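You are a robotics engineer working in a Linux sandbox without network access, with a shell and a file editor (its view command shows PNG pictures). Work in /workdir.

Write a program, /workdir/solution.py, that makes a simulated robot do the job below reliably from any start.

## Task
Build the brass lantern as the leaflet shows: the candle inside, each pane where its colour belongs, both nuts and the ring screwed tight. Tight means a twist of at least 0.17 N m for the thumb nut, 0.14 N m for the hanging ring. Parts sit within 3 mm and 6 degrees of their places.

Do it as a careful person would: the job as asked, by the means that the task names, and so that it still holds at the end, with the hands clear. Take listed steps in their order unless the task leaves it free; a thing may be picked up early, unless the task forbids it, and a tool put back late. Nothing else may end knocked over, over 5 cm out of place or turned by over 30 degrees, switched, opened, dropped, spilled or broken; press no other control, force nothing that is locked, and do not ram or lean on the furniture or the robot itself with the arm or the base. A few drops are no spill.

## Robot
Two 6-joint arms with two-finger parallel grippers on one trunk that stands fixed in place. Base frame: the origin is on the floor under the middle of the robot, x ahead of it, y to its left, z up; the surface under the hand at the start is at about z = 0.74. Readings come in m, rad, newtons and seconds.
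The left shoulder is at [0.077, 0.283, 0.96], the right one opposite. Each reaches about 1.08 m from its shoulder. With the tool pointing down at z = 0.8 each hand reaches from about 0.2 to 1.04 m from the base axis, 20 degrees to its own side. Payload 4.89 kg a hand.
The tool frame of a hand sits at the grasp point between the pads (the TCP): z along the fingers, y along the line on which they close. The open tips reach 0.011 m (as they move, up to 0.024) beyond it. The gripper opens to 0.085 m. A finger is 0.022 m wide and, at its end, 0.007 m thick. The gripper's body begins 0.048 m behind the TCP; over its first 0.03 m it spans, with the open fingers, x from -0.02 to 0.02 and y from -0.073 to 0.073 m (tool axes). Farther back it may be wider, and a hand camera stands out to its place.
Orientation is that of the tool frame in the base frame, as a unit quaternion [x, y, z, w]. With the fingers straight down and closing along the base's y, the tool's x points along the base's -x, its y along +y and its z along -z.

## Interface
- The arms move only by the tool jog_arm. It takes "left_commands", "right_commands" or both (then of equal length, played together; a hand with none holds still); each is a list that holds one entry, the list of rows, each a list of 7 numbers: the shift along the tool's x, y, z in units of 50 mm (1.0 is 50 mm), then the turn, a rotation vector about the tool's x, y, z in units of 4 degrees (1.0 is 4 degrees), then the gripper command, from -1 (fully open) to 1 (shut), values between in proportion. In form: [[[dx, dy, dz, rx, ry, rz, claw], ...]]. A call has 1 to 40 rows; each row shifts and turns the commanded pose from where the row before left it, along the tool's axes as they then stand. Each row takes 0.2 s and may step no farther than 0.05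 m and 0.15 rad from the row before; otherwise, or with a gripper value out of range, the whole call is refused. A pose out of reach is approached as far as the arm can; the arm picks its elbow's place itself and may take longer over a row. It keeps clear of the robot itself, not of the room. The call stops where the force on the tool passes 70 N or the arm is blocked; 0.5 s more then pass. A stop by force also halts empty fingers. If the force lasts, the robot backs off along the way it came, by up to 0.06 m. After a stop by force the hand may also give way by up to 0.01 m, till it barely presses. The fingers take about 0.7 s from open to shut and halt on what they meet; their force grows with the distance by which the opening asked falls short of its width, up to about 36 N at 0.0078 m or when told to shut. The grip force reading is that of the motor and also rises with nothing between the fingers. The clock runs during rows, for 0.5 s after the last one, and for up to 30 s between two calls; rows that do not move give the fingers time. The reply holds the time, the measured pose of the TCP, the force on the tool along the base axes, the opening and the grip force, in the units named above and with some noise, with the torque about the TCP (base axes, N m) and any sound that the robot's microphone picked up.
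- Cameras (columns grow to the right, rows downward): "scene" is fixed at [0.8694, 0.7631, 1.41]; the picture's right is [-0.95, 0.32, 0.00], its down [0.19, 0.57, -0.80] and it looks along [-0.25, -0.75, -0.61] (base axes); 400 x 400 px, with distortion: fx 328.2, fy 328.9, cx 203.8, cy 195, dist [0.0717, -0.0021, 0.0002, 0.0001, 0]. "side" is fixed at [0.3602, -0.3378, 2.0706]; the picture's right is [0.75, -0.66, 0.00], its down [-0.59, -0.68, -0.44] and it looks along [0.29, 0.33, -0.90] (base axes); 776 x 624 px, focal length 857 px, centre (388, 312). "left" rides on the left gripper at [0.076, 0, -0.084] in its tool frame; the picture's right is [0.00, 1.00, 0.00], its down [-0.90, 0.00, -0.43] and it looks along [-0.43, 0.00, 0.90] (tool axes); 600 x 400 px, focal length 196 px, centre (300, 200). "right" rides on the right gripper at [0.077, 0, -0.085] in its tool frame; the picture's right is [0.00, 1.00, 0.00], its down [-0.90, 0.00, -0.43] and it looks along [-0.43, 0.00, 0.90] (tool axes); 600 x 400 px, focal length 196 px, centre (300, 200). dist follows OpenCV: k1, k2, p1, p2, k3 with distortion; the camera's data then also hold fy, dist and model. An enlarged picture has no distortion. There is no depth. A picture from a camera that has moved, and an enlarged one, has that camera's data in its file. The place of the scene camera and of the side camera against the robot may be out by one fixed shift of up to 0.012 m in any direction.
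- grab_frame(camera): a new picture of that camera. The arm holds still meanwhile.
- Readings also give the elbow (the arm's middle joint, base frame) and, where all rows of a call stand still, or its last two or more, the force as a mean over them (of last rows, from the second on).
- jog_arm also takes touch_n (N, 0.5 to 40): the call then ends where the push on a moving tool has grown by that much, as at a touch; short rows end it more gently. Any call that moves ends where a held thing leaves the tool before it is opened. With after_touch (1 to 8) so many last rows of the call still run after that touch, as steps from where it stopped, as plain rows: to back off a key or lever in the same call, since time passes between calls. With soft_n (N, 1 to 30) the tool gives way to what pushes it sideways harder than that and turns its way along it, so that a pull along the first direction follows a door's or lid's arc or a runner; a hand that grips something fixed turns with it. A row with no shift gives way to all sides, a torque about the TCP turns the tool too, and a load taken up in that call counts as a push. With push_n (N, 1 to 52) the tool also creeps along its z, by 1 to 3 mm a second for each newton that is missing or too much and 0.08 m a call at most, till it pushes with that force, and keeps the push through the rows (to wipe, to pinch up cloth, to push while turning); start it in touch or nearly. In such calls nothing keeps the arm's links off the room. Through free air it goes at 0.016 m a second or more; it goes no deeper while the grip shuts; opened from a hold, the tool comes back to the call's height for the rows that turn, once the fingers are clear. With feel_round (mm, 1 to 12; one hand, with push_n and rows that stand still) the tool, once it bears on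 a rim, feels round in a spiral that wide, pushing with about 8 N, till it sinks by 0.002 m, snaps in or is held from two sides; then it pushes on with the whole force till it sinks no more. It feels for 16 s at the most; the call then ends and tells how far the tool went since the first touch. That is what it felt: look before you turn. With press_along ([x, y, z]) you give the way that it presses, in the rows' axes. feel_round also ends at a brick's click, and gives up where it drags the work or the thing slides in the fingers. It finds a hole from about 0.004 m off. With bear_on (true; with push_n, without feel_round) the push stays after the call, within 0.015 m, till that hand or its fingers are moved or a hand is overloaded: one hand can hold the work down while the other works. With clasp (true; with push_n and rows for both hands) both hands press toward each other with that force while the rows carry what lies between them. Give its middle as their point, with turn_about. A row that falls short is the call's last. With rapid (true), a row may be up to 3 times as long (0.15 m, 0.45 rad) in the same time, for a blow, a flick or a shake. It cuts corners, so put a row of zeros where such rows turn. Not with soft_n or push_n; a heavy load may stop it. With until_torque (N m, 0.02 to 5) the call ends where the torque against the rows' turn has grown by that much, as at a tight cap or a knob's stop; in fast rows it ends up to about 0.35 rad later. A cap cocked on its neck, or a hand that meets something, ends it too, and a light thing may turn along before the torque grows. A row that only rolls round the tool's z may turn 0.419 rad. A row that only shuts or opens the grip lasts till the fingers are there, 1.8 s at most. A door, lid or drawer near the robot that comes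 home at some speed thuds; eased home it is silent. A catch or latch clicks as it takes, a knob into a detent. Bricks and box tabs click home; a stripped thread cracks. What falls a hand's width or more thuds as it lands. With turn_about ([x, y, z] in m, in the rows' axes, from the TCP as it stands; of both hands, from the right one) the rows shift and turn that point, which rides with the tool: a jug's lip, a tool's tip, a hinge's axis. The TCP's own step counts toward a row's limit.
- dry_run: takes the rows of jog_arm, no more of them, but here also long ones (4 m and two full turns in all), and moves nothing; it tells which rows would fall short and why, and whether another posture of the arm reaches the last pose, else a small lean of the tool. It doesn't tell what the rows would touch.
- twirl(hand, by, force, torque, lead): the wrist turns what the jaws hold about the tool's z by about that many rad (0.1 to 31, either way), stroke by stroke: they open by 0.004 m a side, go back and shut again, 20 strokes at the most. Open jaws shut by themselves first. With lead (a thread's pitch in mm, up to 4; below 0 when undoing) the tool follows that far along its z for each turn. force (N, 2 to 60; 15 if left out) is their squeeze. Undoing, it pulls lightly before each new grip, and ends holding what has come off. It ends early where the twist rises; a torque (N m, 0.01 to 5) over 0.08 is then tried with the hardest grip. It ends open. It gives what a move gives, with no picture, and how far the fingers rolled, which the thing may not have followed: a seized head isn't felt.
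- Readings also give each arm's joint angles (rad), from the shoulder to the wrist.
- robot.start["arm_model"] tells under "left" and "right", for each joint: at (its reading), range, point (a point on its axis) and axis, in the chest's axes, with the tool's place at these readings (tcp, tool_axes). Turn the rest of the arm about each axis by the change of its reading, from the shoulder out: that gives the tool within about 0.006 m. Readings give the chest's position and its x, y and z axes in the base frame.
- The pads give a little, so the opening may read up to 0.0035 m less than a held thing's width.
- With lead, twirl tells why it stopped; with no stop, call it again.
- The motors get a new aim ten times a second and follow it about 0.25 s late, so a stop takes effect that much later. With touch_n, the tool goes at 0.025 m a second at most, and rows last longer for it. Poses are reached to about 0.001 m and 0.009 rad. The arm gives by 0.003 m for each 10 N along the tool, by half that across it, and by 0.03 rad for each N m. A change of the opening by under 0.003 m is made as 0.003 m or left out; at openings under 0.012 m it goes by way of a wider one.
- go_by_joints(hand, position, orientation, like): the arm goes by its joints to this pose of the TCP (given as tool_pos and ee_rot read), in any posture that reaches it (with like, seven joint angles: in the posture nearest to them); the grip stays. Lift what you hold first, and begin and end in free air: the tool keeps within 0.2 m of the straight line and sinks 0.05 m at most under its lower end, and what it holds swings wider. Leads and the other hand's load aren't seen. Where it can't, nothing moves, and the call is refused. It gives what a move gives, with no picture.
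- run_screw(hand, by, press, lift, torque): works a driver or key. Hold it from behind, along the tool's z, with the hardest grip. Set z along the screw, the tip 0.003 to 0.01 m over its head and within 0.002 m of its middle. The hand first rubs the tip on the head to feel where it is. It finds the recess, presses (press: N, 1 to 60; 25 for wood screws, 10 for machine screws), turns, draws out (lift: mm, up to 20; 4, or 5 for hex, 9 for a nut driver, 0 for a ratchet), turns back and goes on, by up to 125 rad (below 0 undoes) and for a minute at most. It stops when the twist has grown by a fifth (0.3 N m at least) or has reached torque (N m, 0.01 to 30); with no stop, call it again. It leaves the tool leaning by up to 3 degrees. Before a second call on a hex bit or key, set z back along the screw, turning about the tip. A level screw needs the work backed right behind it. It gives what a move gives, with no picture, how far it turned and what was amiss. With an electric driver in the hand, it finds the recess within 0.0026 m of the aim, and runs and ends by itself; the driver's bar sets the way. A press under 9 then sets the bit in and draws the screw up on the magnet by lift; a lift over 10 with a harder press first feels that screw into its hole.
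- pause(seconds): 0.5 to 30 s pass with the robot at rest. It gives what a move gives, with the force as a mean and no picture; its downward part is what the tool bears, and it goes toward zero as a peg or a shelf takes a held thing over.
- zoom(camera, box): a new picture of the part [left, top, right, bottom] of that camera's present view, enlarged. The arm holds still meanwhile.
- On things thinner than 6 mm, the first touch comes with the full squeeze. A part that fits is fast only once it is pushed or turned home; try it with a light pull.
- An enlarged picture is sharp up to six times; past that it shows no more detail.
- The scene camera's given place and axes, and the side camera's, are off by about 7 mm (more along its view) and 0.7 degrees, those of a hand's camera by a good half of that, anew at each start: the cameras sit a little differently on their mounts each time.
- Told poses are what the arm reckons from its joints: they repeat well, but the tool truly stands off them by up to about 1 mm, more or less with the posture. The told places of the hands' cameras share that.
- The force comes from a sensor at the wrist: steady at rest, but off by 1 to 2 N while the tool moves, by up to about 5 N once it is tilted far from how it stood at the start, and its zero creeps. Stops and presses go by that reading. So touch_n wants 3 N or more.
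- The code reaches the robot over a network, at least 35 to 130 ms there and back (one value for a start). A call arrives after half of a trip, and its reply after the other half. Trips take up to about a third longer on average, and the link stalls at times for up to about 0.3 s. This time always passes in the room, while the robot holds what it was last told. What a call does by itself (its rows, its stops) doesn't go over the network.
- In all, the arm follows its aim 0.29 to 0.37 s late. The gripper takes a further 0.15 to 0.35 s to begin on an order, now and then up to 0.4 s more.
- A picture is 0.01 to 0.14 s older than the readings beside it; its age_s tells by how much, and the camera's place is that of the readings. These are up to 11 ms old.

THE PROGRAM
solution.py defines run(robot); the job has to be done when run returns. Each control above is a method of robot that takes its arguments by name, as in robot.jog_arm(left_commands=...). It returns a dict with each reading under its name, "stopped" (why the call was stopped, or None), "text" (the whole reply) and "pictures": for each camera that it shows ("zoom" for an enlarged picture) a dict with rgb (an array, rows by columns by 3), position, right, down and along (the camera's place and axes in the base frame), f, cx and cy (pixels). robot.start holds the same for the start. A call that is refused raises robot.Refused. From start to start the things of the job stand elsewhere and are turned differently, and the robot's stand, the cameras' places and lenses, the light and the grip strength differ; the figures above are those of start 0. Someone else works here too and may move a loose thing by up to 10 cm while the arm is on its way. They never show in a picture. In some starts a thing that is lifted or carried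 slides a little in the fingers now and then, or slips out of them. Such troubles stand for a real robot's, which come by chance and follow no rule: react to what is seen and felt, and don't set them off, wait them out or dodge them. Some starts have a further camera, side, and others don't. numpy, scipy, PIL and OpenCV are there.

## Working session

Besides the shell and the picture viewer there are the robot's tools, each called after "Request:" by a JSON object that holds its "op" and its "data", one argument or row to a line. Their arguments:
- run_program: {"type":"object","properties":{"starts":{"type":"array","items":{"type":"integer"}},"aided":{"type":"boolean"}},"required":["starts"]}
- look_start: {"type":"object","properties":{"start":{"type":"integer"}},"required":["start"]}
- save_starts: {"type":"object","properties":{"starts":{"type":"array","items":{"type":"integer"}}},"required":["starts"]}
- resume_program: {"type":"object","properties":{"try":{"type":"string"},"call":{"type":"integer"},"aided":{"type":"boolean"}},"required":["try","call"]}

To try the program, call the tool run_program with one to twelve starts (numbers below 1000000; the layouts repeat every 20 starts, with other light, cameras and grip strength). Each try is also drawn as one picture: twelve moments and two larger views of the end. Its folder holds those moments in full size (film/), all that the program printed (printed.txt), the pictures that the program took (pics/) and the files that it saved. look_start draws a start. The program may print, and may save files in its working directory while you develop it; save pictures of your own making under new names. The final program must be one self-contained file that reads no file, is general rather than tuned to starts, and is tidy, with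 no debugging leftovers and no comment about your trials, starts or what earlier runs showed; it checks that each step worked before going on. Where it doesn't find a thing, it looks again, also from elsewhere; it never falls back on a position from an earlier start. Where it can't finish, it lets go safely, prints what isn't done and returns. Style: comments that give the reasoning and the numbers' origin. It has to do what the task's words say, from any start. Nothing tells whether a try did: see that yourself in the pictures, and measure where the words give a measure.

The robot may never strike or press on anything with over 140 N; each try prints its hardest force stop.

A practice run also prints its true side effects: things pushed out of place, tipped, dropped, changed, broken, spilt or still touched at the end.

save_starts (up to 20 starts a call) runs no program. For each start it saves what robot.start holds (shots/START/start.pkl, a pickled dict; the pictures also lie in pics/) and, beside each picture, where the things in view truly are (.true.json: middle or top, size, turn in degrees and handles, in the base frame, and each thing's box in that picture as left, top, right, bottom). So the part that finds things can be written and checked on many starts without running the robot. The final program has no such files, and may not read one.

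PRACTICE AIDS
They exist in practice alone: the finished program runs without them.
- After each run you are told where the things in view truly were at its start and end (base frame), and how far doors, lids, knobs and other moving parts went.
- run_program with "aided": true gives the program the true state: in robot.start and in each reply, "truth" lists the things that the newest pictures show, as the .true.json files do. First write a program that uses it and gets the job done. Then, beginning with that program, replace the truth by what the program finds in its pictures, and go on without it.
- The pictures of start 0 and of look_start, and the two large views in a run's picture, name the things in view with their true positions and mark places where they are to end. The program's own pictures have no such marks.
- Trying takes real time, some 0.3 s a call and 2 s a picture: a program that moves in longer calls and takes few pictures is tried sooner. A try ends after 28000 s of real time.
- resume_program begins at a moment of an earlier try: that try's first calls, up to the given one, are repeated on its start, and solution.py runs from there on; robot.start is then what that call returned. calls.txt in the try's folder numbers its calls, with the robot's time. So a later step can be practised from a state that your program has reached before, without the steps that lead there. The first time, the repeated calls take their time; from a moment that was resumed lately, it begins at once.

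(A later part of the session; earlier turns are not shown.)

```bash
cd /workdir && wc -l src/*.py && cat tools/build.sh && cat src/a_*.py src/b_*.py
```

```text
  174 src/a_geom.py
  169 src/b_parts.py
  187 src/c_vision.py
  234 src/d_hand.py
  185 src/e_survey.py
  169 src/f_plan.py
  494 src/g_job.py
    9 src/y_exp.py
   63 src/z_dev.py
 1684 total
#!/bin/bash
cd /workdir; cat src/[a-h]_*.py src/z_dev.py $1 > solution.py; python3 -m py_compile solution.py && python3 -m pyflakes solution.py 2>/dev/null | head
from functools import cached_property, lru_cache
from itertools import permutations, product

import numpy as np
import cv2
from scipy.optimize import least_squares
from scipy.spatial.transform import Rotation

MM = 0.001
UP = np.array([0.0, 0.0, 1.0])


# ---------------------------------------------------------------- poses (4 x 4 matrices)

def pose(p=(0, 0, 0), rotvec=(0, 0, 0)):
    T = np.eye(4)
    T[:3, :3] = cv2.Rodrigues(np.asarray(rotvec, float))[0]
    T[:3, 3] = p
    return T


def flat(x, y, z, yaw=0.0):
    """An upright pose."""
    return pose((x, y, z), (0, 0, yaw))


def inv(T):
    out = np.eye(4)
    out[:3, :3] = T[:3, :3].T
    out[:3, 3] = -T[:3, :3].T @ T[:3, 3]
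    return out


def apply(T, points):
    return np.asarray(points, float) @ T[:3, :3].T + T[:3, 3]


def shifted(T, by):
    """The pose moved along the base axes."""
    return pose(by) @ T


def rotvec(T):
    return Rotation.from_matrix(T[:3, :3]).as_rotvec()


def yaw_of(T):
    return np.arctan2(T[1, 0], T[0, 0])


def wrap(angle, period=2 * np.pi):
    return (angle + period / 2) % period - period / 2


def norm(v):
    return float(np.linalg.norm(v))


def unit(v):
    return v / np.maximum(np.linalg.norm(v, axis=-1, keepdims=True), 1e-12)


# ---------------------------------------------------------------- shapes

class Solid:
    """A convex body between two outlines of equally many corners (given in mm)."""

    def __init__(self, lower, upper, smooth=False, drawn=True):
        n = len(lower)
        self.corners = np.vstack([lower, upper]).astype(float) * MM
        nxt = np.roll(np.arange(n), -1)
        faces = [[i, j, j + n, i + n] for i, j in enumerate(nxt)]
        faces += [list(range(n)), list(range(n, 2 * n))]
        middle = self.corners.mean(0)
        normals = []
        for face in faces:
            v = self.corners[face] - self.corners[face].mean(0)
            normal = unit(np.cross(v, np.roll(v, -1, 0)).sum(0))
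            normals.append(normal * np.sign(normal @ (self.corners[face[0]] - middle)))
        self.normals = np.array(normals)
        self.offsets = np.array([self.corners[f].mean(0) @ m for f, m in zip(faces, normals)])
        # An edge: its two corners, its two faces, and whether it shows only as an outline.
        self.edges = []
        for i, j in enumerate(nxt if drawn else ()):
            self.edges += [(i, j, i, n, 0), (i + n, j + n, i, n + 1, 0), (j, j + n, i, j, smooth)]

    def crossed(self, eye, rays, reach, shrink):
        """Which of the rays from the eye enter the body before `reach` times their length."""
        along = rays @ self.normals.T
        gap = self.offsets - shrink - self.normals @ eye
        t = gap / np.where(np.abs(along) < 1e-12, 1e-12, along)
        enter = np.where(along < 0, t, 0).max(1)
        leave = np.where(along >= 0, t, reach).min(1)
        return enter < np.minimum(leave, reach)


def polygon(radius, n, phase=0.0):
    a = phase + np.arange(n) * 2 * np.pi / n
    return radius * np.c_[np.cos(a), np.sin(a)]


def prism(outline, z0, z1, top=None, **kw):
    top = outline if top is None else top
    return Solid(np.c_[outline, np.full(len(outline), z0)], np.c_[top, np.full(len(top), z1)], **kw)


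def cylinder(radius, z0, z1, at=(0, 0), n=24, top_radius=None):
    return prism(polygon(radius, n) + at, z0, z1, polygon(top_radius or radius, n) + at, smooth=True)


def rectangle(x0, x1, y0, y1):
    return np.array([[x0, y0], [x1, y0], [x1, y1], [x0, y1]], float)


def turned(outline, degrees):
    c, s = np.cos(np.radians(degrees)), np.sin(np.radians(degrees))
    return np.asarray(outline, float) @ np.array([[c, s], [-s, c]])


class Shape:
    """Solids, and closed lines on their faces (holes, borders) as (corners in mm, face normal)."""

    def __init__(self, solids, lines=()):
        self.solids = solids
        rows = [(*s.corners[a], *s.corners[b], *s.normals[f], *s.normals[g], smooth)
                for s in solids for a, b, f, g, smooth in s.edges]
        for corners, normal in lines:
            c = np.asarray(corners, float) * MM
            rows += [(*a, *b, *normal, *normal, 0) for a, b in zip(c, np.roll(c, -1, 0))]
        rows = np.array(rows, float).reshape(-1, 13)
        self.start, self.end, self.face_a, self.face_b = np.split(rows[:, :12], 4, axis=1)
        self.smooth = rows[:, 12] > 0
        self.corners = np.vstack([s.corners for s in solids])
        self.middle = (self.corners.min(0) + self.corners.max(0)) / 2
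        self.radius = np.linalg.norm(self.corners - self.middle, axis=1).max()

    def crossed(self, eye, points, reach=1.0, shrink=0.15 * MM):
        rays = points - eye
        out = np.linalg.norm(np.cross(unit(rays), self.middle - eye), axis=1) < self.radius
        if out.any():
            out[out] = np.any([s.crossed(eye, rays[out], reach, shrink) for s in self.solids], axis=0)
        return out

    def distance(self, points):
        """How far outside each point lies: exact before a face, too little beyond an edge."""
        return np.min([(points @ s.normals.T - s.offsets).max(-1) for s in self.solids], axis=0)

    @cached_property
    def wire(self):
        """Points some 3 mm apart on all edges."""
        points = np.vstack([np.linspace(a, b, int(norm(b - a) / 0.003) + 2) for a, b in zip(self.start, self.end)])
        return points[np.unique(np.rint(points / 0.003), axis=0, return_index=True)[1]]

    def samples(self, eye, spacing):
        """Points on the edges seen from the eye: edge number, share of its length, and whether
        the background lies beside the point."""
        to_eye = eye - self.start
        front_a = (self.face_a * to_eye).sum(1) > 0
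        front_b = (self.face_b * to_eye).sum(1) > 0
        outline = front_a != front_b
        length = np.linalg.norm(self.end - self.start, axis=1) * (outline | (front_a & ~self.smooth))
        marks = np.arange(spacing / 2, length.sum(), spacing)
        ends = np.cumsum(length)
        edge = np.searchsorted(ends, marks)
        share = 1 - (ends[edge] - marks) / length[edge]
        seen = ~self.crossed(eye, self.point(edge, share))
        edge, share = edge[seen], share[seen]
        points = self.point(edge, share)
        outward = unit(np.cross((self.end - self.start)[edge], points - eye))
        outward *= np.where((outward * (self.face_a + self.face_b)[edge]).sum(1) < 0, -1, 1)[:, None]
        return edge, share, outline[edge] & ~self.crossed(eye, points + 0.6 * MM * outward, 10.0, 0.0)

    def point(self, edge, share):
        return self.start[edge] + share[:, None] * (self.end - self.start)[edge]


# ---------------------------------------------------------------- the parts
# Sizes in mm, measured in enlarged pictures. Each origin is the middle of the underside.

TABLE = 0.74
DECK = 24 * MM          # the frame's floor, on which the panes and the candle stand
EAVES = 134 * MM        # the top of the posts and brackets, on which the roof lies
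STUD_OUT = 80 * MM      # the two studs stand this far out on the frame's x axis
SLOT_OUT = 50.25 * MM   # the middle of the grooves, from the frame's axis
RACK_FLOOR = 8 * MM
ROOF_KNOB = 74 * MM     # the top of the roof's knob, on which the ring ends
EAR = 3.2 * MM          # thickness of the roof's ears, on which the nuts end


def hexagon(apothem):
    return polygon(apothem / np.cos(np.pi / 6), 6)


def circle(radius, z, at=(0, 0), n=16):
    return np.c_[polygon(radius, n) + at, np.full(n, z)]


def frame_shape():
    solids = [prism(hexagon(67.4), 0, 8), prism(hexagon(60.4), 8, 24), cylinder(21, 24, 36)]
    # A post is a core with two lips on either side; the groove between them is 5.3 wide.
    half = turned([[54.8, -24.6], [45.7, -24.6]], 30)
    core = np.vstack([hexagon(54.8)[0], half, (half * [1, -1])[::-1]])
    lips = [turned(rectangle(a, a + 1.9, -24.6, -20.6), 30) for a in (45.7, 52.9)]
    for k in range(0, 360, 60):
        solids += [prism(turned(o, k), 24, 133.6) for o in [core] + lips + [o * [1, -1] for o in lips]]
    for k in (0, 180):
        at = turned([80, 0], k)
        solids += [prism(turned(rectangle(61.5, 88, -6.9, 6.9), k), 130, 134),
                   cylinder(3, 134, 147.2, at, 12), cylinder(3, 147.2, 148, at, 12, 2.2)]
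    return Shape(solids, [(circle(19, 36, n=24), UP)])


def roof_solids(z):
    """The roof, with its underside at this height."""
    solids = [prism(hexagon(58.8), z, z + 3.2), cylinder(12, z + 53.4, z + 74), cylinder(3, z + 74, z + 82, n=12)]
    solids += [prism(turned(rectangle(60, 91, -10.7, 10.7), k), z, z + 3.2) for k in (0, 180)]
    dome = [(56.2, z + 3.2), (50.2, z + 16.7), (38.1, z + 34.5), (14, z + 55.4)]
    return solids + [prism(polygon(r0, 6), z0, z1, polygon(r1, 6)) for (r0, z0), (r1, z1) in zip(dome, dome[1:])]


def ring_shape():
    """A round boss under a twelve-sided hoop that stands in the xz plane."""
    tube = polygon(3.05, 6)

    def section(k):
        out, a = 15.1 + tube[:, 0], k * np.pi / 6
        return np.c_[out * np.cos(a), tube[:, 1], 29.15 + out * np.sin(a)]

    return Shape([cylinder(13, 0, 9.3)] + [Solid(section(k), section(k + 1)) for k in range(12)],
                 [(circle(3.5, 0), -UP)])


def pane_shape():
    glass = rectangle(-20.5, 20.5, 3.5, 104.5)
    return Shape([prism(rectangle(-24, 24, -2, 2), 0, 108)],
                 [(np.c_[glass[:, 0], np.full(4, 2 * s), glass[:, 1]], (0, s, 0)) for s in (1, -1)])


FRAME = frame_shape()
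ROOF = Shape(roof_solids(0), [(circle(3.6, 3.2, (x, 0)), UP) for x in (80, -80)])
ROOFED_FRAME = Shape(FRAME.solids + roof_solids(EAVES / MM))
RING = ring_shape()
PANE = pane_shape()
CANDLE = Shape([cylinder(17, 0, 69.6, n=32)])
NUT = Shape([cylinder(9, 0, 14.3), cylinder(12.3, 14.3, 26.5),
             prism(polygon(12.1, 10), 26.5, 30, polygon(5, 10), drawn=False)])
RACK = Shape([prism(rectangle(-110, 110, -30, 30), 0, 26)])


def lying(middle, height, tilt=90):
    """A part on its side, its x axis level, with this point of its z axis (mm) at this height."""
    return pose((0, 0, height * MM), (np.radians(tilt), 0, 0)) @ pose((0, 0, -middle * MM))


class Kind:
    """A sort of thing. All lengths are given in mm.
    period:    it looks the same after a turn of so many degrees (15 stands for round)
    rests:     the ways it can rest on the table, each with two heights at which its outline is telling
    grip:      upright: its width between the fingers, and the height to which the tips go down
    side_grip: lying: its width, where along it the pads go, and the tips' height for a second hand
    entry:     how high over its place it first meets the groove, cup or stud
    thread:    how high it stands on its stud before it is screwed down
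    clear:     the opening at which the fingers can turn round it
    tight:     the twist that the task asks for (N m)"""

    def __init__(self, name, shape, period, rests, grip=(), side_grip=(), entry=0, thread=0, clear=0, tight=0):
        self.name, self.shape, self.rests, self.tight = name, shape, rests, tight
        self.period, self.round = np.radians(period), period == 15
        self.grip, self.side_grip = np.array(grip) * MM, np.array(side_grip) * MM
        self.entry, self.thread, self.clear = entry * MM, thread * MM, clear * MM
        self.turns = [flat(0, 0, 0, a) for a in np.radians(np.arange(0, 360, period))]


UPRIGHT = np.eye(4)
frame = Kind("frame", FRAME, 180, [(UPRIGHT, (12, 132))])
roofed_frame = Kind("frame", ROOFED_FRAME, 180, [(UPRIGHT, (12, 136))])
rack = Kind("rack", RACK, 180, [(UPRIGHT, (8, 20))])
roof = Kind("roof", ROOF, 180, [(UPRIGHT, (2, 30))], (24, 58), entry=14)
candle = Kind("candle", CANDLE, 15, [(UPRIGHT, (12, 58)), (lying(35, 17), (12, 22))], (34, 50), (34, 20, 50), entry=12)
pane = Kind("pane", PANE, 180, [(lying(54, 2), (1, 3))], (4, 84), (48, 35, 84), entry=109.6)
nut = Kind("nut", NUT, 15, [(UPRIGHT, (12, 20)), (lying(15, 12), (8, 16))], (24, 12), (18, 2, 16),
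           entry=10.8, thread=5.5, clear=36, tight=0.17)
# The ring lies on the rim of its boss and the far side of its hoop.
ring = Kind("ring", RING, 180, [(UPRIGHT, (5, 30)), (lying(24, 8, 105.6), (7, 12))], (5.3, 13), (26, 2, 24),
            entry=8, thread=4, clear=46, tight=0.14)


class Thing:
    def __init__(self, kind, T, colour=None):
        self.kind, self.pose, self.colour = kind, T, colour

    def __str__(self):
        return f"{self.colour} {self.kind.name}" if self.colour else self.kind.name

    @property
    def middle(self):
        return apply(self.pose, self.kind.shape.middle)

    @property
    def corners(self):
        return apply(self.pose, self.kind.shape.corners)

    @property
    def upright(self):
        return self.pose[2, 2] > 0.9

    @property
    def width(self):
        """Between the fingers that take it as it rests."""
        return (self.kind.grip if self.upright else self.kind.side_grip)[0]


def outlines(things):
    """The things in the form in which the picture routines take what may hide an edge."""
    return [(t.kind.shape, t.pose) for t in things]


# ---------------------------------------------------------------- the gripper, in the tool frame

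def fingertip(width):
    """How far the tips stand beyond the TCP: they swing on links of 57 mm."""
    swing = np.arcsin(np.clip((width / MM / 2 - 5.5) / 57.15, -1, 1))
    return (24 - 57.15 * (1 - np.cos(swing))) * MM


@lru_cache
def gripper_shape(width, margin=0.0):
    """Fingers, links and body at this opening, each grown by the margin (mm)."""
    half, tip, m = width / MM / 2, fingertip(width) / MM, margin
    solids = [cylinder(38 + m, -240, -48 + m, n=12),
              prism(rectangle(-60 - m, -30, -25, 25), -130, -70 + m)]
    for side in ([1, 1], [1, -1]):
        def slab(x, y0, y1):
            return rectangle(-x - m, x + m, y0 - m, y1 + m) * side
        knuckle = slab(14, half + 1, half + 32)
        solids += [prism(slab(11, half, half + 13), tip - 37.5, tip + m, slab(11, half, half + 7.5)),
                   prism(knuckle, tip - 52, tip - 36 + m, slab(14, half + 1, half + 16)),
                   prism(slab(14, 20, 63.5 + 0.23 * half), -78, tip - 52, knuckle),
                   prism(slab(20, 6, 20), -78, tip - 37 + m, slab(20, half + 1, half + 14))]
    return Shape(solids)


CAMERA_BOX = [prism(rectangle(62, 103, -16, 16), -116, -73), prism(rectangle(30, 62, -8, 8), -125, -95)]
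```

```bash
cd /workdir && cat src/c_*.py src/d_*.py
```

```text
# ---------------------------------------------------------------- pictures

def told_mount(side):
    """Where a hand camera is said to sit in the tool frame (it looks back at the fingers by 25.47 degrees)."""
    s, c = np.sin(np.radians(25.47)), np.cos(np.radians(25.47))
    T = pose((76.7 * MM, 0, {"left": -85.15, "right": -85.87}[side] * MM))
    T[:3, :3] = [[0, -c, -s], [1, 0, 0], [0, -s, c]]
    return T


def behind(eye, points, others):
    """Which points the others, given as (shape, pose), hide from the eye."""
    return np.any([shape.crossed(apply(inv(T), eye), apply(inv(T), points)) for shape, T in others], axis=0)


class View:
    """A picture of a hand camera, with the pose of the tool that took it."""

    def __init__(self, picture, hand):
        u, _, v = np.linalg.svd(np.array([picture[k] for k in ("right", "down", "along")], float).T)
        told = pose(picture["position"])
        told[:3, :3] = u @ v
        self.tool = told @ inv(told_mount(hand.side))
        self.hand = hand
        self.gripper = gripper_shape(hand.width, 1.0)
        self.f = picture["f"]
        self.centre = np.array([picture["cx"], picture["cy"]]) - 0.5
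        self.image = cv2.GaussianBlur(picture["rgb"].astype("f4"), (0, 0), 0.7)
        self.size = np.array(self.image.shape[1::-1])
        self.grains = {}

    @property
    def camera(self):
        return self.tool @ self.hand.mount

    def project(self, points):
        p = apply(inv(self.camera), points)
        return p[..., :2] / np.maximum(p[..., 2:], 1e-3) * self.f + self.centre

    def shows(self, uv, border=1):
        return ((uv > border) & (uv < self.size - 1 - border)).all(-1)

    def pixel(self, point):
        """The width that one pixel covers at this point."""
        return max(apply(inv(self.camera), point)[2], 0.02) / self.f

    def hidden(self, points, others=()):
        """Which points lie behind the gripper or behind the others."""
        return behind(self.camera[:3, 3], points, [(self.gripper, self.tool), *others])

    def edges(self, shape, T, others=(), spacing=6):
        """The edges that should show if the shape stood at T, as points some pixels apart:
        their places in the shape, their normals in the picture, and which lie on the outline."""
        step = max(spacing * self.pixel(apply(T, shape.middle)), 0.5 * MM)
        edge, share, outer = shape.samples(apply(inv(T), self.camera[:3, 3]), step)
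        local = shape.point(edge, share)
        uv = self.project(apply(T, local))
        ahead = self.project(apply(T, local + 1e-4 * unit((shape.end - shape.start)[edge])))
        keep = self.shows(uv, 5) & ~self.hidden(apply(T, local), others)
        return local[keep], (unit(ahead - uv)[:, ::-1] * [1, -1])[keep], outer[keep]

    def grain(self, blur):
        """The direction of the edge at each pixel as a vector of twice its angle: of length near 1
        on a clear edge and 0 on plain ground. Hue counts more than brightness, which shadows change."""
        if blur in self.grains:
            return self.grains[blur]
        log = np.log(self.image + 12)
        tones = np.dstack([log[..., 0] - log[..., 1], log[..., 2] - log[..., 1], 0.6 * log[..., 1]])
        tones = cv2.GaussianBlur(tones, (0, 0), max(0.6 * blur, 0.5))
        gx, gy = (cv2.Sobel(tones, cv2.CV_32F, dx, 1 - dx) / 8 for dx in (1, 0))
        parts = [(gx * gx - gy * gy).sum(2), 2 * (gx * gy).sum(2), (gx * gx + gy * gy).sum(2)]
        parts = cv2.GaussianBlur(np.dstack(parts), (0, 0), max(0.5 * blur, 0.5))
        faint = 0.04 / (1 + 0.6 * blur)
        self.grains[blur] = parts[..., :2] / (parts[..., 2:] + faint ** 2)
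        return self.grains[blur]

    def agreement(self, grain, uv, normals):
        """1 where the picture has an edge with this normal at uv, 0 on plain ground, -1 across an edge."""
        at = np.clip(np.rint(uv).astype(int), 0, self.size - 1)
        doubled = np.c_[normals[:, 0] ** 2 - normals[:, 1] ** 2, 2 * normals[:, 0] * normals[:, 1]]
        return (grain[at[..., 1], at[..., 0]] * doubled).sum(-1) * self.shows(uv)

    def nearest_edges(self, uv, normals, reach):
        """How far along its normal the best edge near each point lies (pixels), and its strength."""
        steps = np.arange(-reach - 1, reach + 1.01, 0.5)
        line = uv[:, None] + steps[:, None] * normals[:, None]
        profile = 0
        for aside in (-1.5, 0, 1.5):
            at = (line + aside * (normals[:, ::-1] * [1, -1])[:, None]).astype("f4")
            profile = profile + cv2.remap(self.image, at[..., 0], at[..., 1], cv2.INTER_CUBIC) / 3
        slope, steps = np.linalg.norm(profile[:, 2:] - profile[:, :-2], axis=2), steps[1:-1]
        before, peak, after = slope[:, :-2], slope[:, 1:-1], slope[:, 2:]
        score = peak * (peak >= before) * (peak >= after) * np.exp(-(steps[1:-1] / reach) ** 2)
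        i, k = np.arange(len(uv)), score.argmax(1)
        bend = np.minimum(before - 2 * peak + after, -1e-6)[i, k]
        return steps[k + 1] + 0.25 * (before - after)[i, k] / bend, score[i, k]


def grid(span, step, axes):
    """Shifts on a grid of this half width, along the given directions."""
    line = np.arange(-int(span / step), int(span / step) + 1) * step
    return np.stack(np.meshgrid(*[line] * len(axes)), -1).reshape(-1, len(axes)) @ np.asarray(axes, float)


def spun(T, shape, degrees):
    """The pose, turned by each of these angles about the vertical through the shape's middle."""
    middle = apply(T, shape.middle)
    return [flat(*middle, np.radians(a)) @ pose(-middle) @ T for a in degrees]


def weights(outer):
    """Edges within the outline are often faint on plain brass, so they count less."""
    return np.where(outer, 1.0, 0.4)


def match(views, shape, guesses, span, axes=np.eye(3)[:2], others=()):
    """The guess, shifted by up to span along the axes, whose edges agree best with the pictures."""
    step = span / 10
    shifts = grid(span, step, axes)
    middle = apply(guesses[0], shape.middle)
    grains = [v.grain(max(1, round(step / v.pixel(middle)))) for v in views]
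    best = (-np.inf, guesses[0])
    for T in guesses:
        total, count = np.zeros(len(shifts)), 1e-9
        for view, grain in zip(views, grains):
            local, normals, outer = view.edges(shape, T, others, 8)
            uv = view.project(apply(T, local) + shifts[:, None])
            total += view.agreement(grain, uv, normals) @ weights(outer)
            count += weights(outer).sum()
        if total.max() / count > best[0]:
            best = (total.max() / count, shifted(T, shifts[total.argmax()]))
    return best[1]


def fit(views, shape, T, slack, pivot=None, others=(), reaches=(7, 4, 3, 2, 2)):
    """Draws the shape's edges onto those of the pictures. slack tells how far (mm, degrees) it may
    shift along and turn about the axes of the pivot, by default the base axes through its middle."""
    pivot = pose(apply(T, shape.middle)) if pivot is None else pivot
    scale = np.maximum(slack, 1e-6) * np.repeat([MM, np.radians(1)], 3)

    def moved(x):
        return pivot @ pose(*np.split(x * scale, 2)) @ inv(pivot) @ T

    x = np.zeros(6)
    for reach in reaches:
        rows = []
        for view in views:
            local, normals, outer = view.edges(shape, moved(x), others)
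            if len(local):
                uv = view.project(apply(moved(x), local))
                off, strength = view.nearest_edges(uv, normals, reach)
                slopes = [((view.project(apply(moved(x + 1e-3 * e), local)) - uv) * normals).sum(1) / 1e-3
                          for e in np.eye(6)]
                rows.append(np.c_[np.transpose(slopes), off, weights(outer) * (strength > 3)])
        if not rows:
            break
        rows = np.vstack(rows)
        J, off, dx = rows[:, :6], rows[:, 6], np.zeros(6)
        for _ in range(10):
            # Neighbouring points share their errors, so each counts as if it were 2 pixels uncertain.
            w = rows[:, 7] / (1 + ((J @ dx - off) / (0.35 * reach)) ** 2) ** 2 / 4
            dx = np.linalg.solve(J.T @ (J * w[:, None]) + np.eye(6), J.T @ (w * off) - x)
        x = x + dx
    return moved(x)


def likeness(views, shape, T, others=()):
    """How well the outline is borne out: about 0.8 for a thing that is there, under 0.3 for none."""
    scores = []
    for view in views:
        local, normals, outer = view.edges(shape, T, others)
        scores += list(view.agreement(view.grain(1), view.project(apply(T, local)), normals)[outer])
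    return np.sum(scores) / max(len(scores), 15)


def follow(views, shape, T, slack, others, pivot=None, axes=np.eye(3)[:2]):
    """The likeness and pose of a thing that should be at T. If it fits badly there, it may have
    slid along the axes; a place up to 10 mm off is believed if it fits clearly better."""
    near = fit(views, shape, T, slack, pivot, others, (12, 7, 4, 3, 2, 2))
    quality = likeness(views, shape, near, others)
    if quality < 0.6:
        far = fit(views, shape, match(views, shape, [T], 0.01, axes, others), slack, pivot, others)
        if likeness(views, shape, far, others) > quality + 0.15:
            return likeness(views, shape, far, others), far
    return quality, near


# ---------------------------------------------------------------- the arms

DOWN = pose(rotvec=(0, np.pi, 0))
FULL_OPEN = 0.085
STRETCH = 0.81      # of the 0.817 m that upper arm and forearm span when straight
ROLL = 2.8          # the last joint ends at 3.05 rad
CRUISE = 1.06       # with the TCP this high, the fingers and what they hold clear the lantern by 4 cm
NO_WAY = 100.0      # the cost of what can't be done


class Trouble(Exception):
    """A step did not work."""


def hanging(p, yaw=0.0, lean=0.0):
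    """The fingers pointing down, leaning about the line on which they close. At yaw 0 the camera
    is on the robot's side."""
    return flat(*p, yaw) @ DOWN @ pose(rotvec=(0, lean, 0))


def raised(T, by):
    return shifted(T, by * UP)


def backed(T, by):
    """The tool drawn back along its fingers."""
    return T @ pose((0, 0, -by))


def squeeze(gap):
    """The cost of passing a thing this closely: none at 15 mm, 1 at 10 mm, 4 at 5 mm. Places are
    known to 2 mm, so less is no way."""
    return max(0.03 / gap - 2, 0) if gap > 0.002 else NO_WAY


class Arm:
    """What an arm can reach and the room that it needs. The lengths are those of the robot's arm model."""

    def __init__(self, side):
        self.side = side
        self.sign = 1 if side == "left" else -1
        self.base = np.array([0.06, 0.42 * self.sign, 0.96])    # where the first two axes meet
        self.barred = []    # poses on the way to which the hand has met something

    def joints(self, T):
        """For this pose of the tool: the three joints of the wrist, from the hand back, seen from the base."""
        wrist = T[:3, 3] - 0.242 * T[:3, 2] - self.base
        bearing = np.arctan2(wrist[1], wrist[0]) + self.sign * np.arcsin(min(0.134 / norm(wrist[:2]), 1))
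        across = np.array([-np.sin(bearing), np.cos(bearing), 0])
        knee = wrist - 0.1 * unit(np.cross(T[:3, 2], across))
        return wrist, knee, knee + self.sign * 0.134 * across

    def posture(self, T):
        """The arm's bearing, the span of upper arm and forearm, and the last joint's angle."""
        wrist, knee, span = self.joints(T)
        x, y, _ = (knee - wrist) @ T[:3, :3]
        return np.arctan2(span[1], span[0]), norm(span), np.arctan2(y, x)

    def strain(self, T):
        """The cost of a pose: about 1 each for full stretch, a wrist near its end, and 10 cm on the
        other arm's side, where the trunk leaves it little room; 3 for a pose like a barred one."""
        _, span, roll = self.posture(T)
        beyond = -self.sign * T[1, 3]
        if not 0.33 < span <= STRETCH or abs(roll) > ROLL or beyond > 0.22:
            return NO_WAY
        barred = sum(norm(T - U) < 0.1 for U in self.barred)
        return max(span - 0.77, 0) / 0.03 + (roll / 2.4) ** 2 + max(beyond, 0) / 0.1 + 3 * barred

    def drawn_in(self, T):
        """The pose, brought as much nearer to the shoulder as reach asks."""
        while self.posture(T)[1] > STRETCH:
            T = shifted(T, 0.003 * unit((self.base - T[:3, 3]) * [1, 1, 0]))
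        return T

    def way_up(self, T, step=0.04):
        """Poses from T up to cruising height, as straight as reach allows."""
        rise = CRUISE - T[2, 3]
        steps = int(np.ceil(rise / step))
        return [T] + [self.drawn_in(raised(T, rise * (i + 1) / steps)) for i in range(steps)]

    def clearance(self, T, width, points):
        """The least gap between these points and the gripper, its camera, the wrist and the forearm
        (rods of 45 mm radius), at T and on the way down to it."""
        gripper, gaps = Shape(gripper_shape(width).solids + CAMERA_BOX), [0.05]
        around = points[np.linalg.norm((points - T[:3, 3])[:, :2], axis=1) < 0.2]
        for U in self.way_up(T, 0.01):
            around = around[around[:, 2] > U[2, 3] - 0.05]
            near = apply(inv(U), around)
            near = near[(np.abs(near - [0.02, 0, -0.1]) < [0.11, 0.1, 0.15]).all(1)]
            if len(near):
                gaps.append(gripper.distance(near).min())
        wrist, knee, span = self.joints(T)
        along = (0.425 ** 2 - 0.392 ** 2 + norm(span) ** 2) / (2 * norm(span))
        elbow = along * unit(span) + np.sqrt(0.425 ** 2 - along ** 2) * unit(np.cross(np.cross(span, UP), span))
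        for a, b in ((wrist, knee), (knee, span), (span, elbow)):
            away = points - self.base - a
            foot = np.clip(away @ (b - a) / norm(b - a) ** 2, 0, 1)[:, None] * (b - a)
            gaps.append(np.linalg.norm(away - foot, axis=1).min(initial=1) - 0.045)
        return min(gaps)

    def easiest(self, poses, width, rise, points):
        """Of these poses, from each of which the tool has to go straight up by `rise`, the one that
        costs least, as (cost, index)."""
        best = (NO_WAY, 0)
        for cost, i in sorted((max(self.strain(T), self.strain(raised(T, rise))), i) for i, T in enumerate(poses)):
            if cost >= best[0]:
                break
            best = min(best, (cost + squeeze(self.clearance(poses[i], width, points)), i))
        return best

    def between(self, A, B, step):
        """Poses from A to B. Lean and yaw change evenly, the yaw the way round that the wrist allows."""
        ends = []
        for T in (A, B):
            axis = np.cross(-UP, T[:3, 2])
            lean = unit(axis) * np.arctan2(norm(axis), -T[2, 2])
            bearing, _, roll = self.posture(T)
            yaw = bearing + roll + wrap(yaw_of(pose(rotvec=-lean) @ T @ DOWN) - bearing - roll)
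            ends.append(np.r_[T[:3, 3], lean, yaw])
        change = ends[1] - ends[0]
        n = int(np.ceil(max(norm(change[:3]) / step, (norm(change[3:6]) + abs(change[6])) / 0.14, 1e-6)))
        states = [ends[0] + change * (i + 1) / n for i in range(n)]
        return [pose(s[:3], s[3:6]) @ flat(0, 0, 0, s[6]) @ DOWN for s in states]


class Hand(Arm):
    """An arm's motions, its fingers and its camera."""

    def __init__(self, robot, side):
        super().__init__(side)
        self.robot = robot
        self.mount = told_mount(side)
        self.claw = -1.0
        self.thing = None       # what the fingers hold
        self.held = None        # its pose in the tool frame
        self.note(robot.start)
        self.aim = self.pose    # the commanded pose, from which rows count

    def note(self, reply):
        self.pose = pose(reply[self.side + "_tool_pos"], Rotation.from_quat(reply[self.side + "_ee_rot"]).as_rotvec())
        self.width = reply[self.side + "_gripper_width"]
        self.twist = reply[self.side + "_torque"][2]
        return reply

    def play(self, poses, **options):
        """Runs through the poses, one a row. Tells why it stopped, or None."""
        for first in range(0, len(poses), 40):
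            rows = []
            for T in poses[first:first + 40]:
                step = inv(self.aim) @ T
                rows.append([*np.r_[step[:3, 3] / 0.05, np.degrees(rotvec(step)) / 4].round(6).tolist(), self.claw])
                self.aim = T
            reply = self.note(self.robot.jog_arm(**{self.side + "_commands": [rows]}, **options))
            stopped = reply["stopped"] or ("out of reach" if "short by" in reply["text"] else None)
            if stopped:
                self.aim = self.pose
            if self.thing and (self.width < 0.001 or "left the tool" in (stopped or "")):
                lost, self.thing = self.thing, None
                raise Trouble(f"the {lost} slipped out of the {self.side} hand")
            if stopped:
                return stopped
        return None

    def move(self, *goals, step=0.048, rest=2, **options):
        """Goes through the goals and rests for some rows, since the arm follows its aim late."""
        poses = [self.aim]
        for goal in goals:
            poses += self.between(poses[-1], goal, step)
        return self.play(poses[1:] + poses[-1:] * rest, **options)

    def go(self, *goals, **options):
        """A move through free air, which must not be stopped."""
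        stopped = self.move(*goals, **options)
        if stopped:
            raise Trouble(f"the {self.side} hand was stopped: {stopped}")

    def creep(self, *goals):
        """A slow move close to things, which ends at the first touch."""
        if self.move(*goals, step=0.005, touch_n=4):
            self.barred.append(goals[-1])
            raise Trouble(f"the {self.side} hand met something on its way")

    def travel(self, goal):
        """Up to cruising height, across, and down to the goal."""
        self.go(*self.way_up(self.aim)[1:], *self.way_up(goal)[::-1])

    def rise(self):
        self.go(*self.way_up(self.aim))

    def park(self):
        """Out of the other arm's way, over the near edge of the table."""
        place = hanging((0.45, 0.52 * self.sign, CRUISE))
        if norm((place - self.aim)[:3, 3]) > 0.02:
            self.travel(place)

    def open(self, width):
        claw = float(np.clip(1 - 2 * width / FULL_OPEN, -1, 1))
        if claw != self.claw:
            self.claw = claw
            self.play([self.aim])

    def shut(self, width):
        """Closes on something that should be this wide. The pads give by up to 3.5 mm."""
        self.open(0.0)
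        if not max(width - 0.005, 0.001) < self.width < width + 0.003:
            raise Trouble(f"the {self.side} hand closed to {self.width / MM:.1f} mm instead of {width / MM:.0f} mm")

    def let_go(self, width):
        self.thing = None
        self.open(width)

    def look(self, points=None):
        """A picture, enlarged so that these points just fit in (it is sharp up to six times)."""
        if points is None:
            picture = self.robot.grab_frame(camera=self.side)["pictures"][self.side]
        else:
            p = apply(inv(self.aim @ self.mount), points)
            uv = 196 * p[:, :2] / np.maximum(p[:, 2:], 0.02) + [300, 200]
            low, high = uv.min(0) - 8, uv.max(0) + 8
            half = np.clip(np.ceil(((high - low) / [6, 4]).max()), 17, 100) * np.array([3, 2])
            middle = np.clip(np.rint((low + high) / 2), half, [600, 400] - half)
            box = [int(c) for c in (*(middle - half), *(middle + half))]
            picture = self.robot.zoom(camera=self.side, box=box)["pictures"]["zoom"]
        view = View(picture, self)
        self.trim(view.tool)
        return view

    def trim(self, measured):
        """Keeps the aim true to where the free tool comes to rest. The arm ends each move some 0.4 mm
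        off, now this way, now that, so half of the difference is taken as lasting."""
        off = inv(self.aim) @ measured
        self.aim = self.aim @ pose(off[:3, 3] / 2, rotvec(off) / 2)
```

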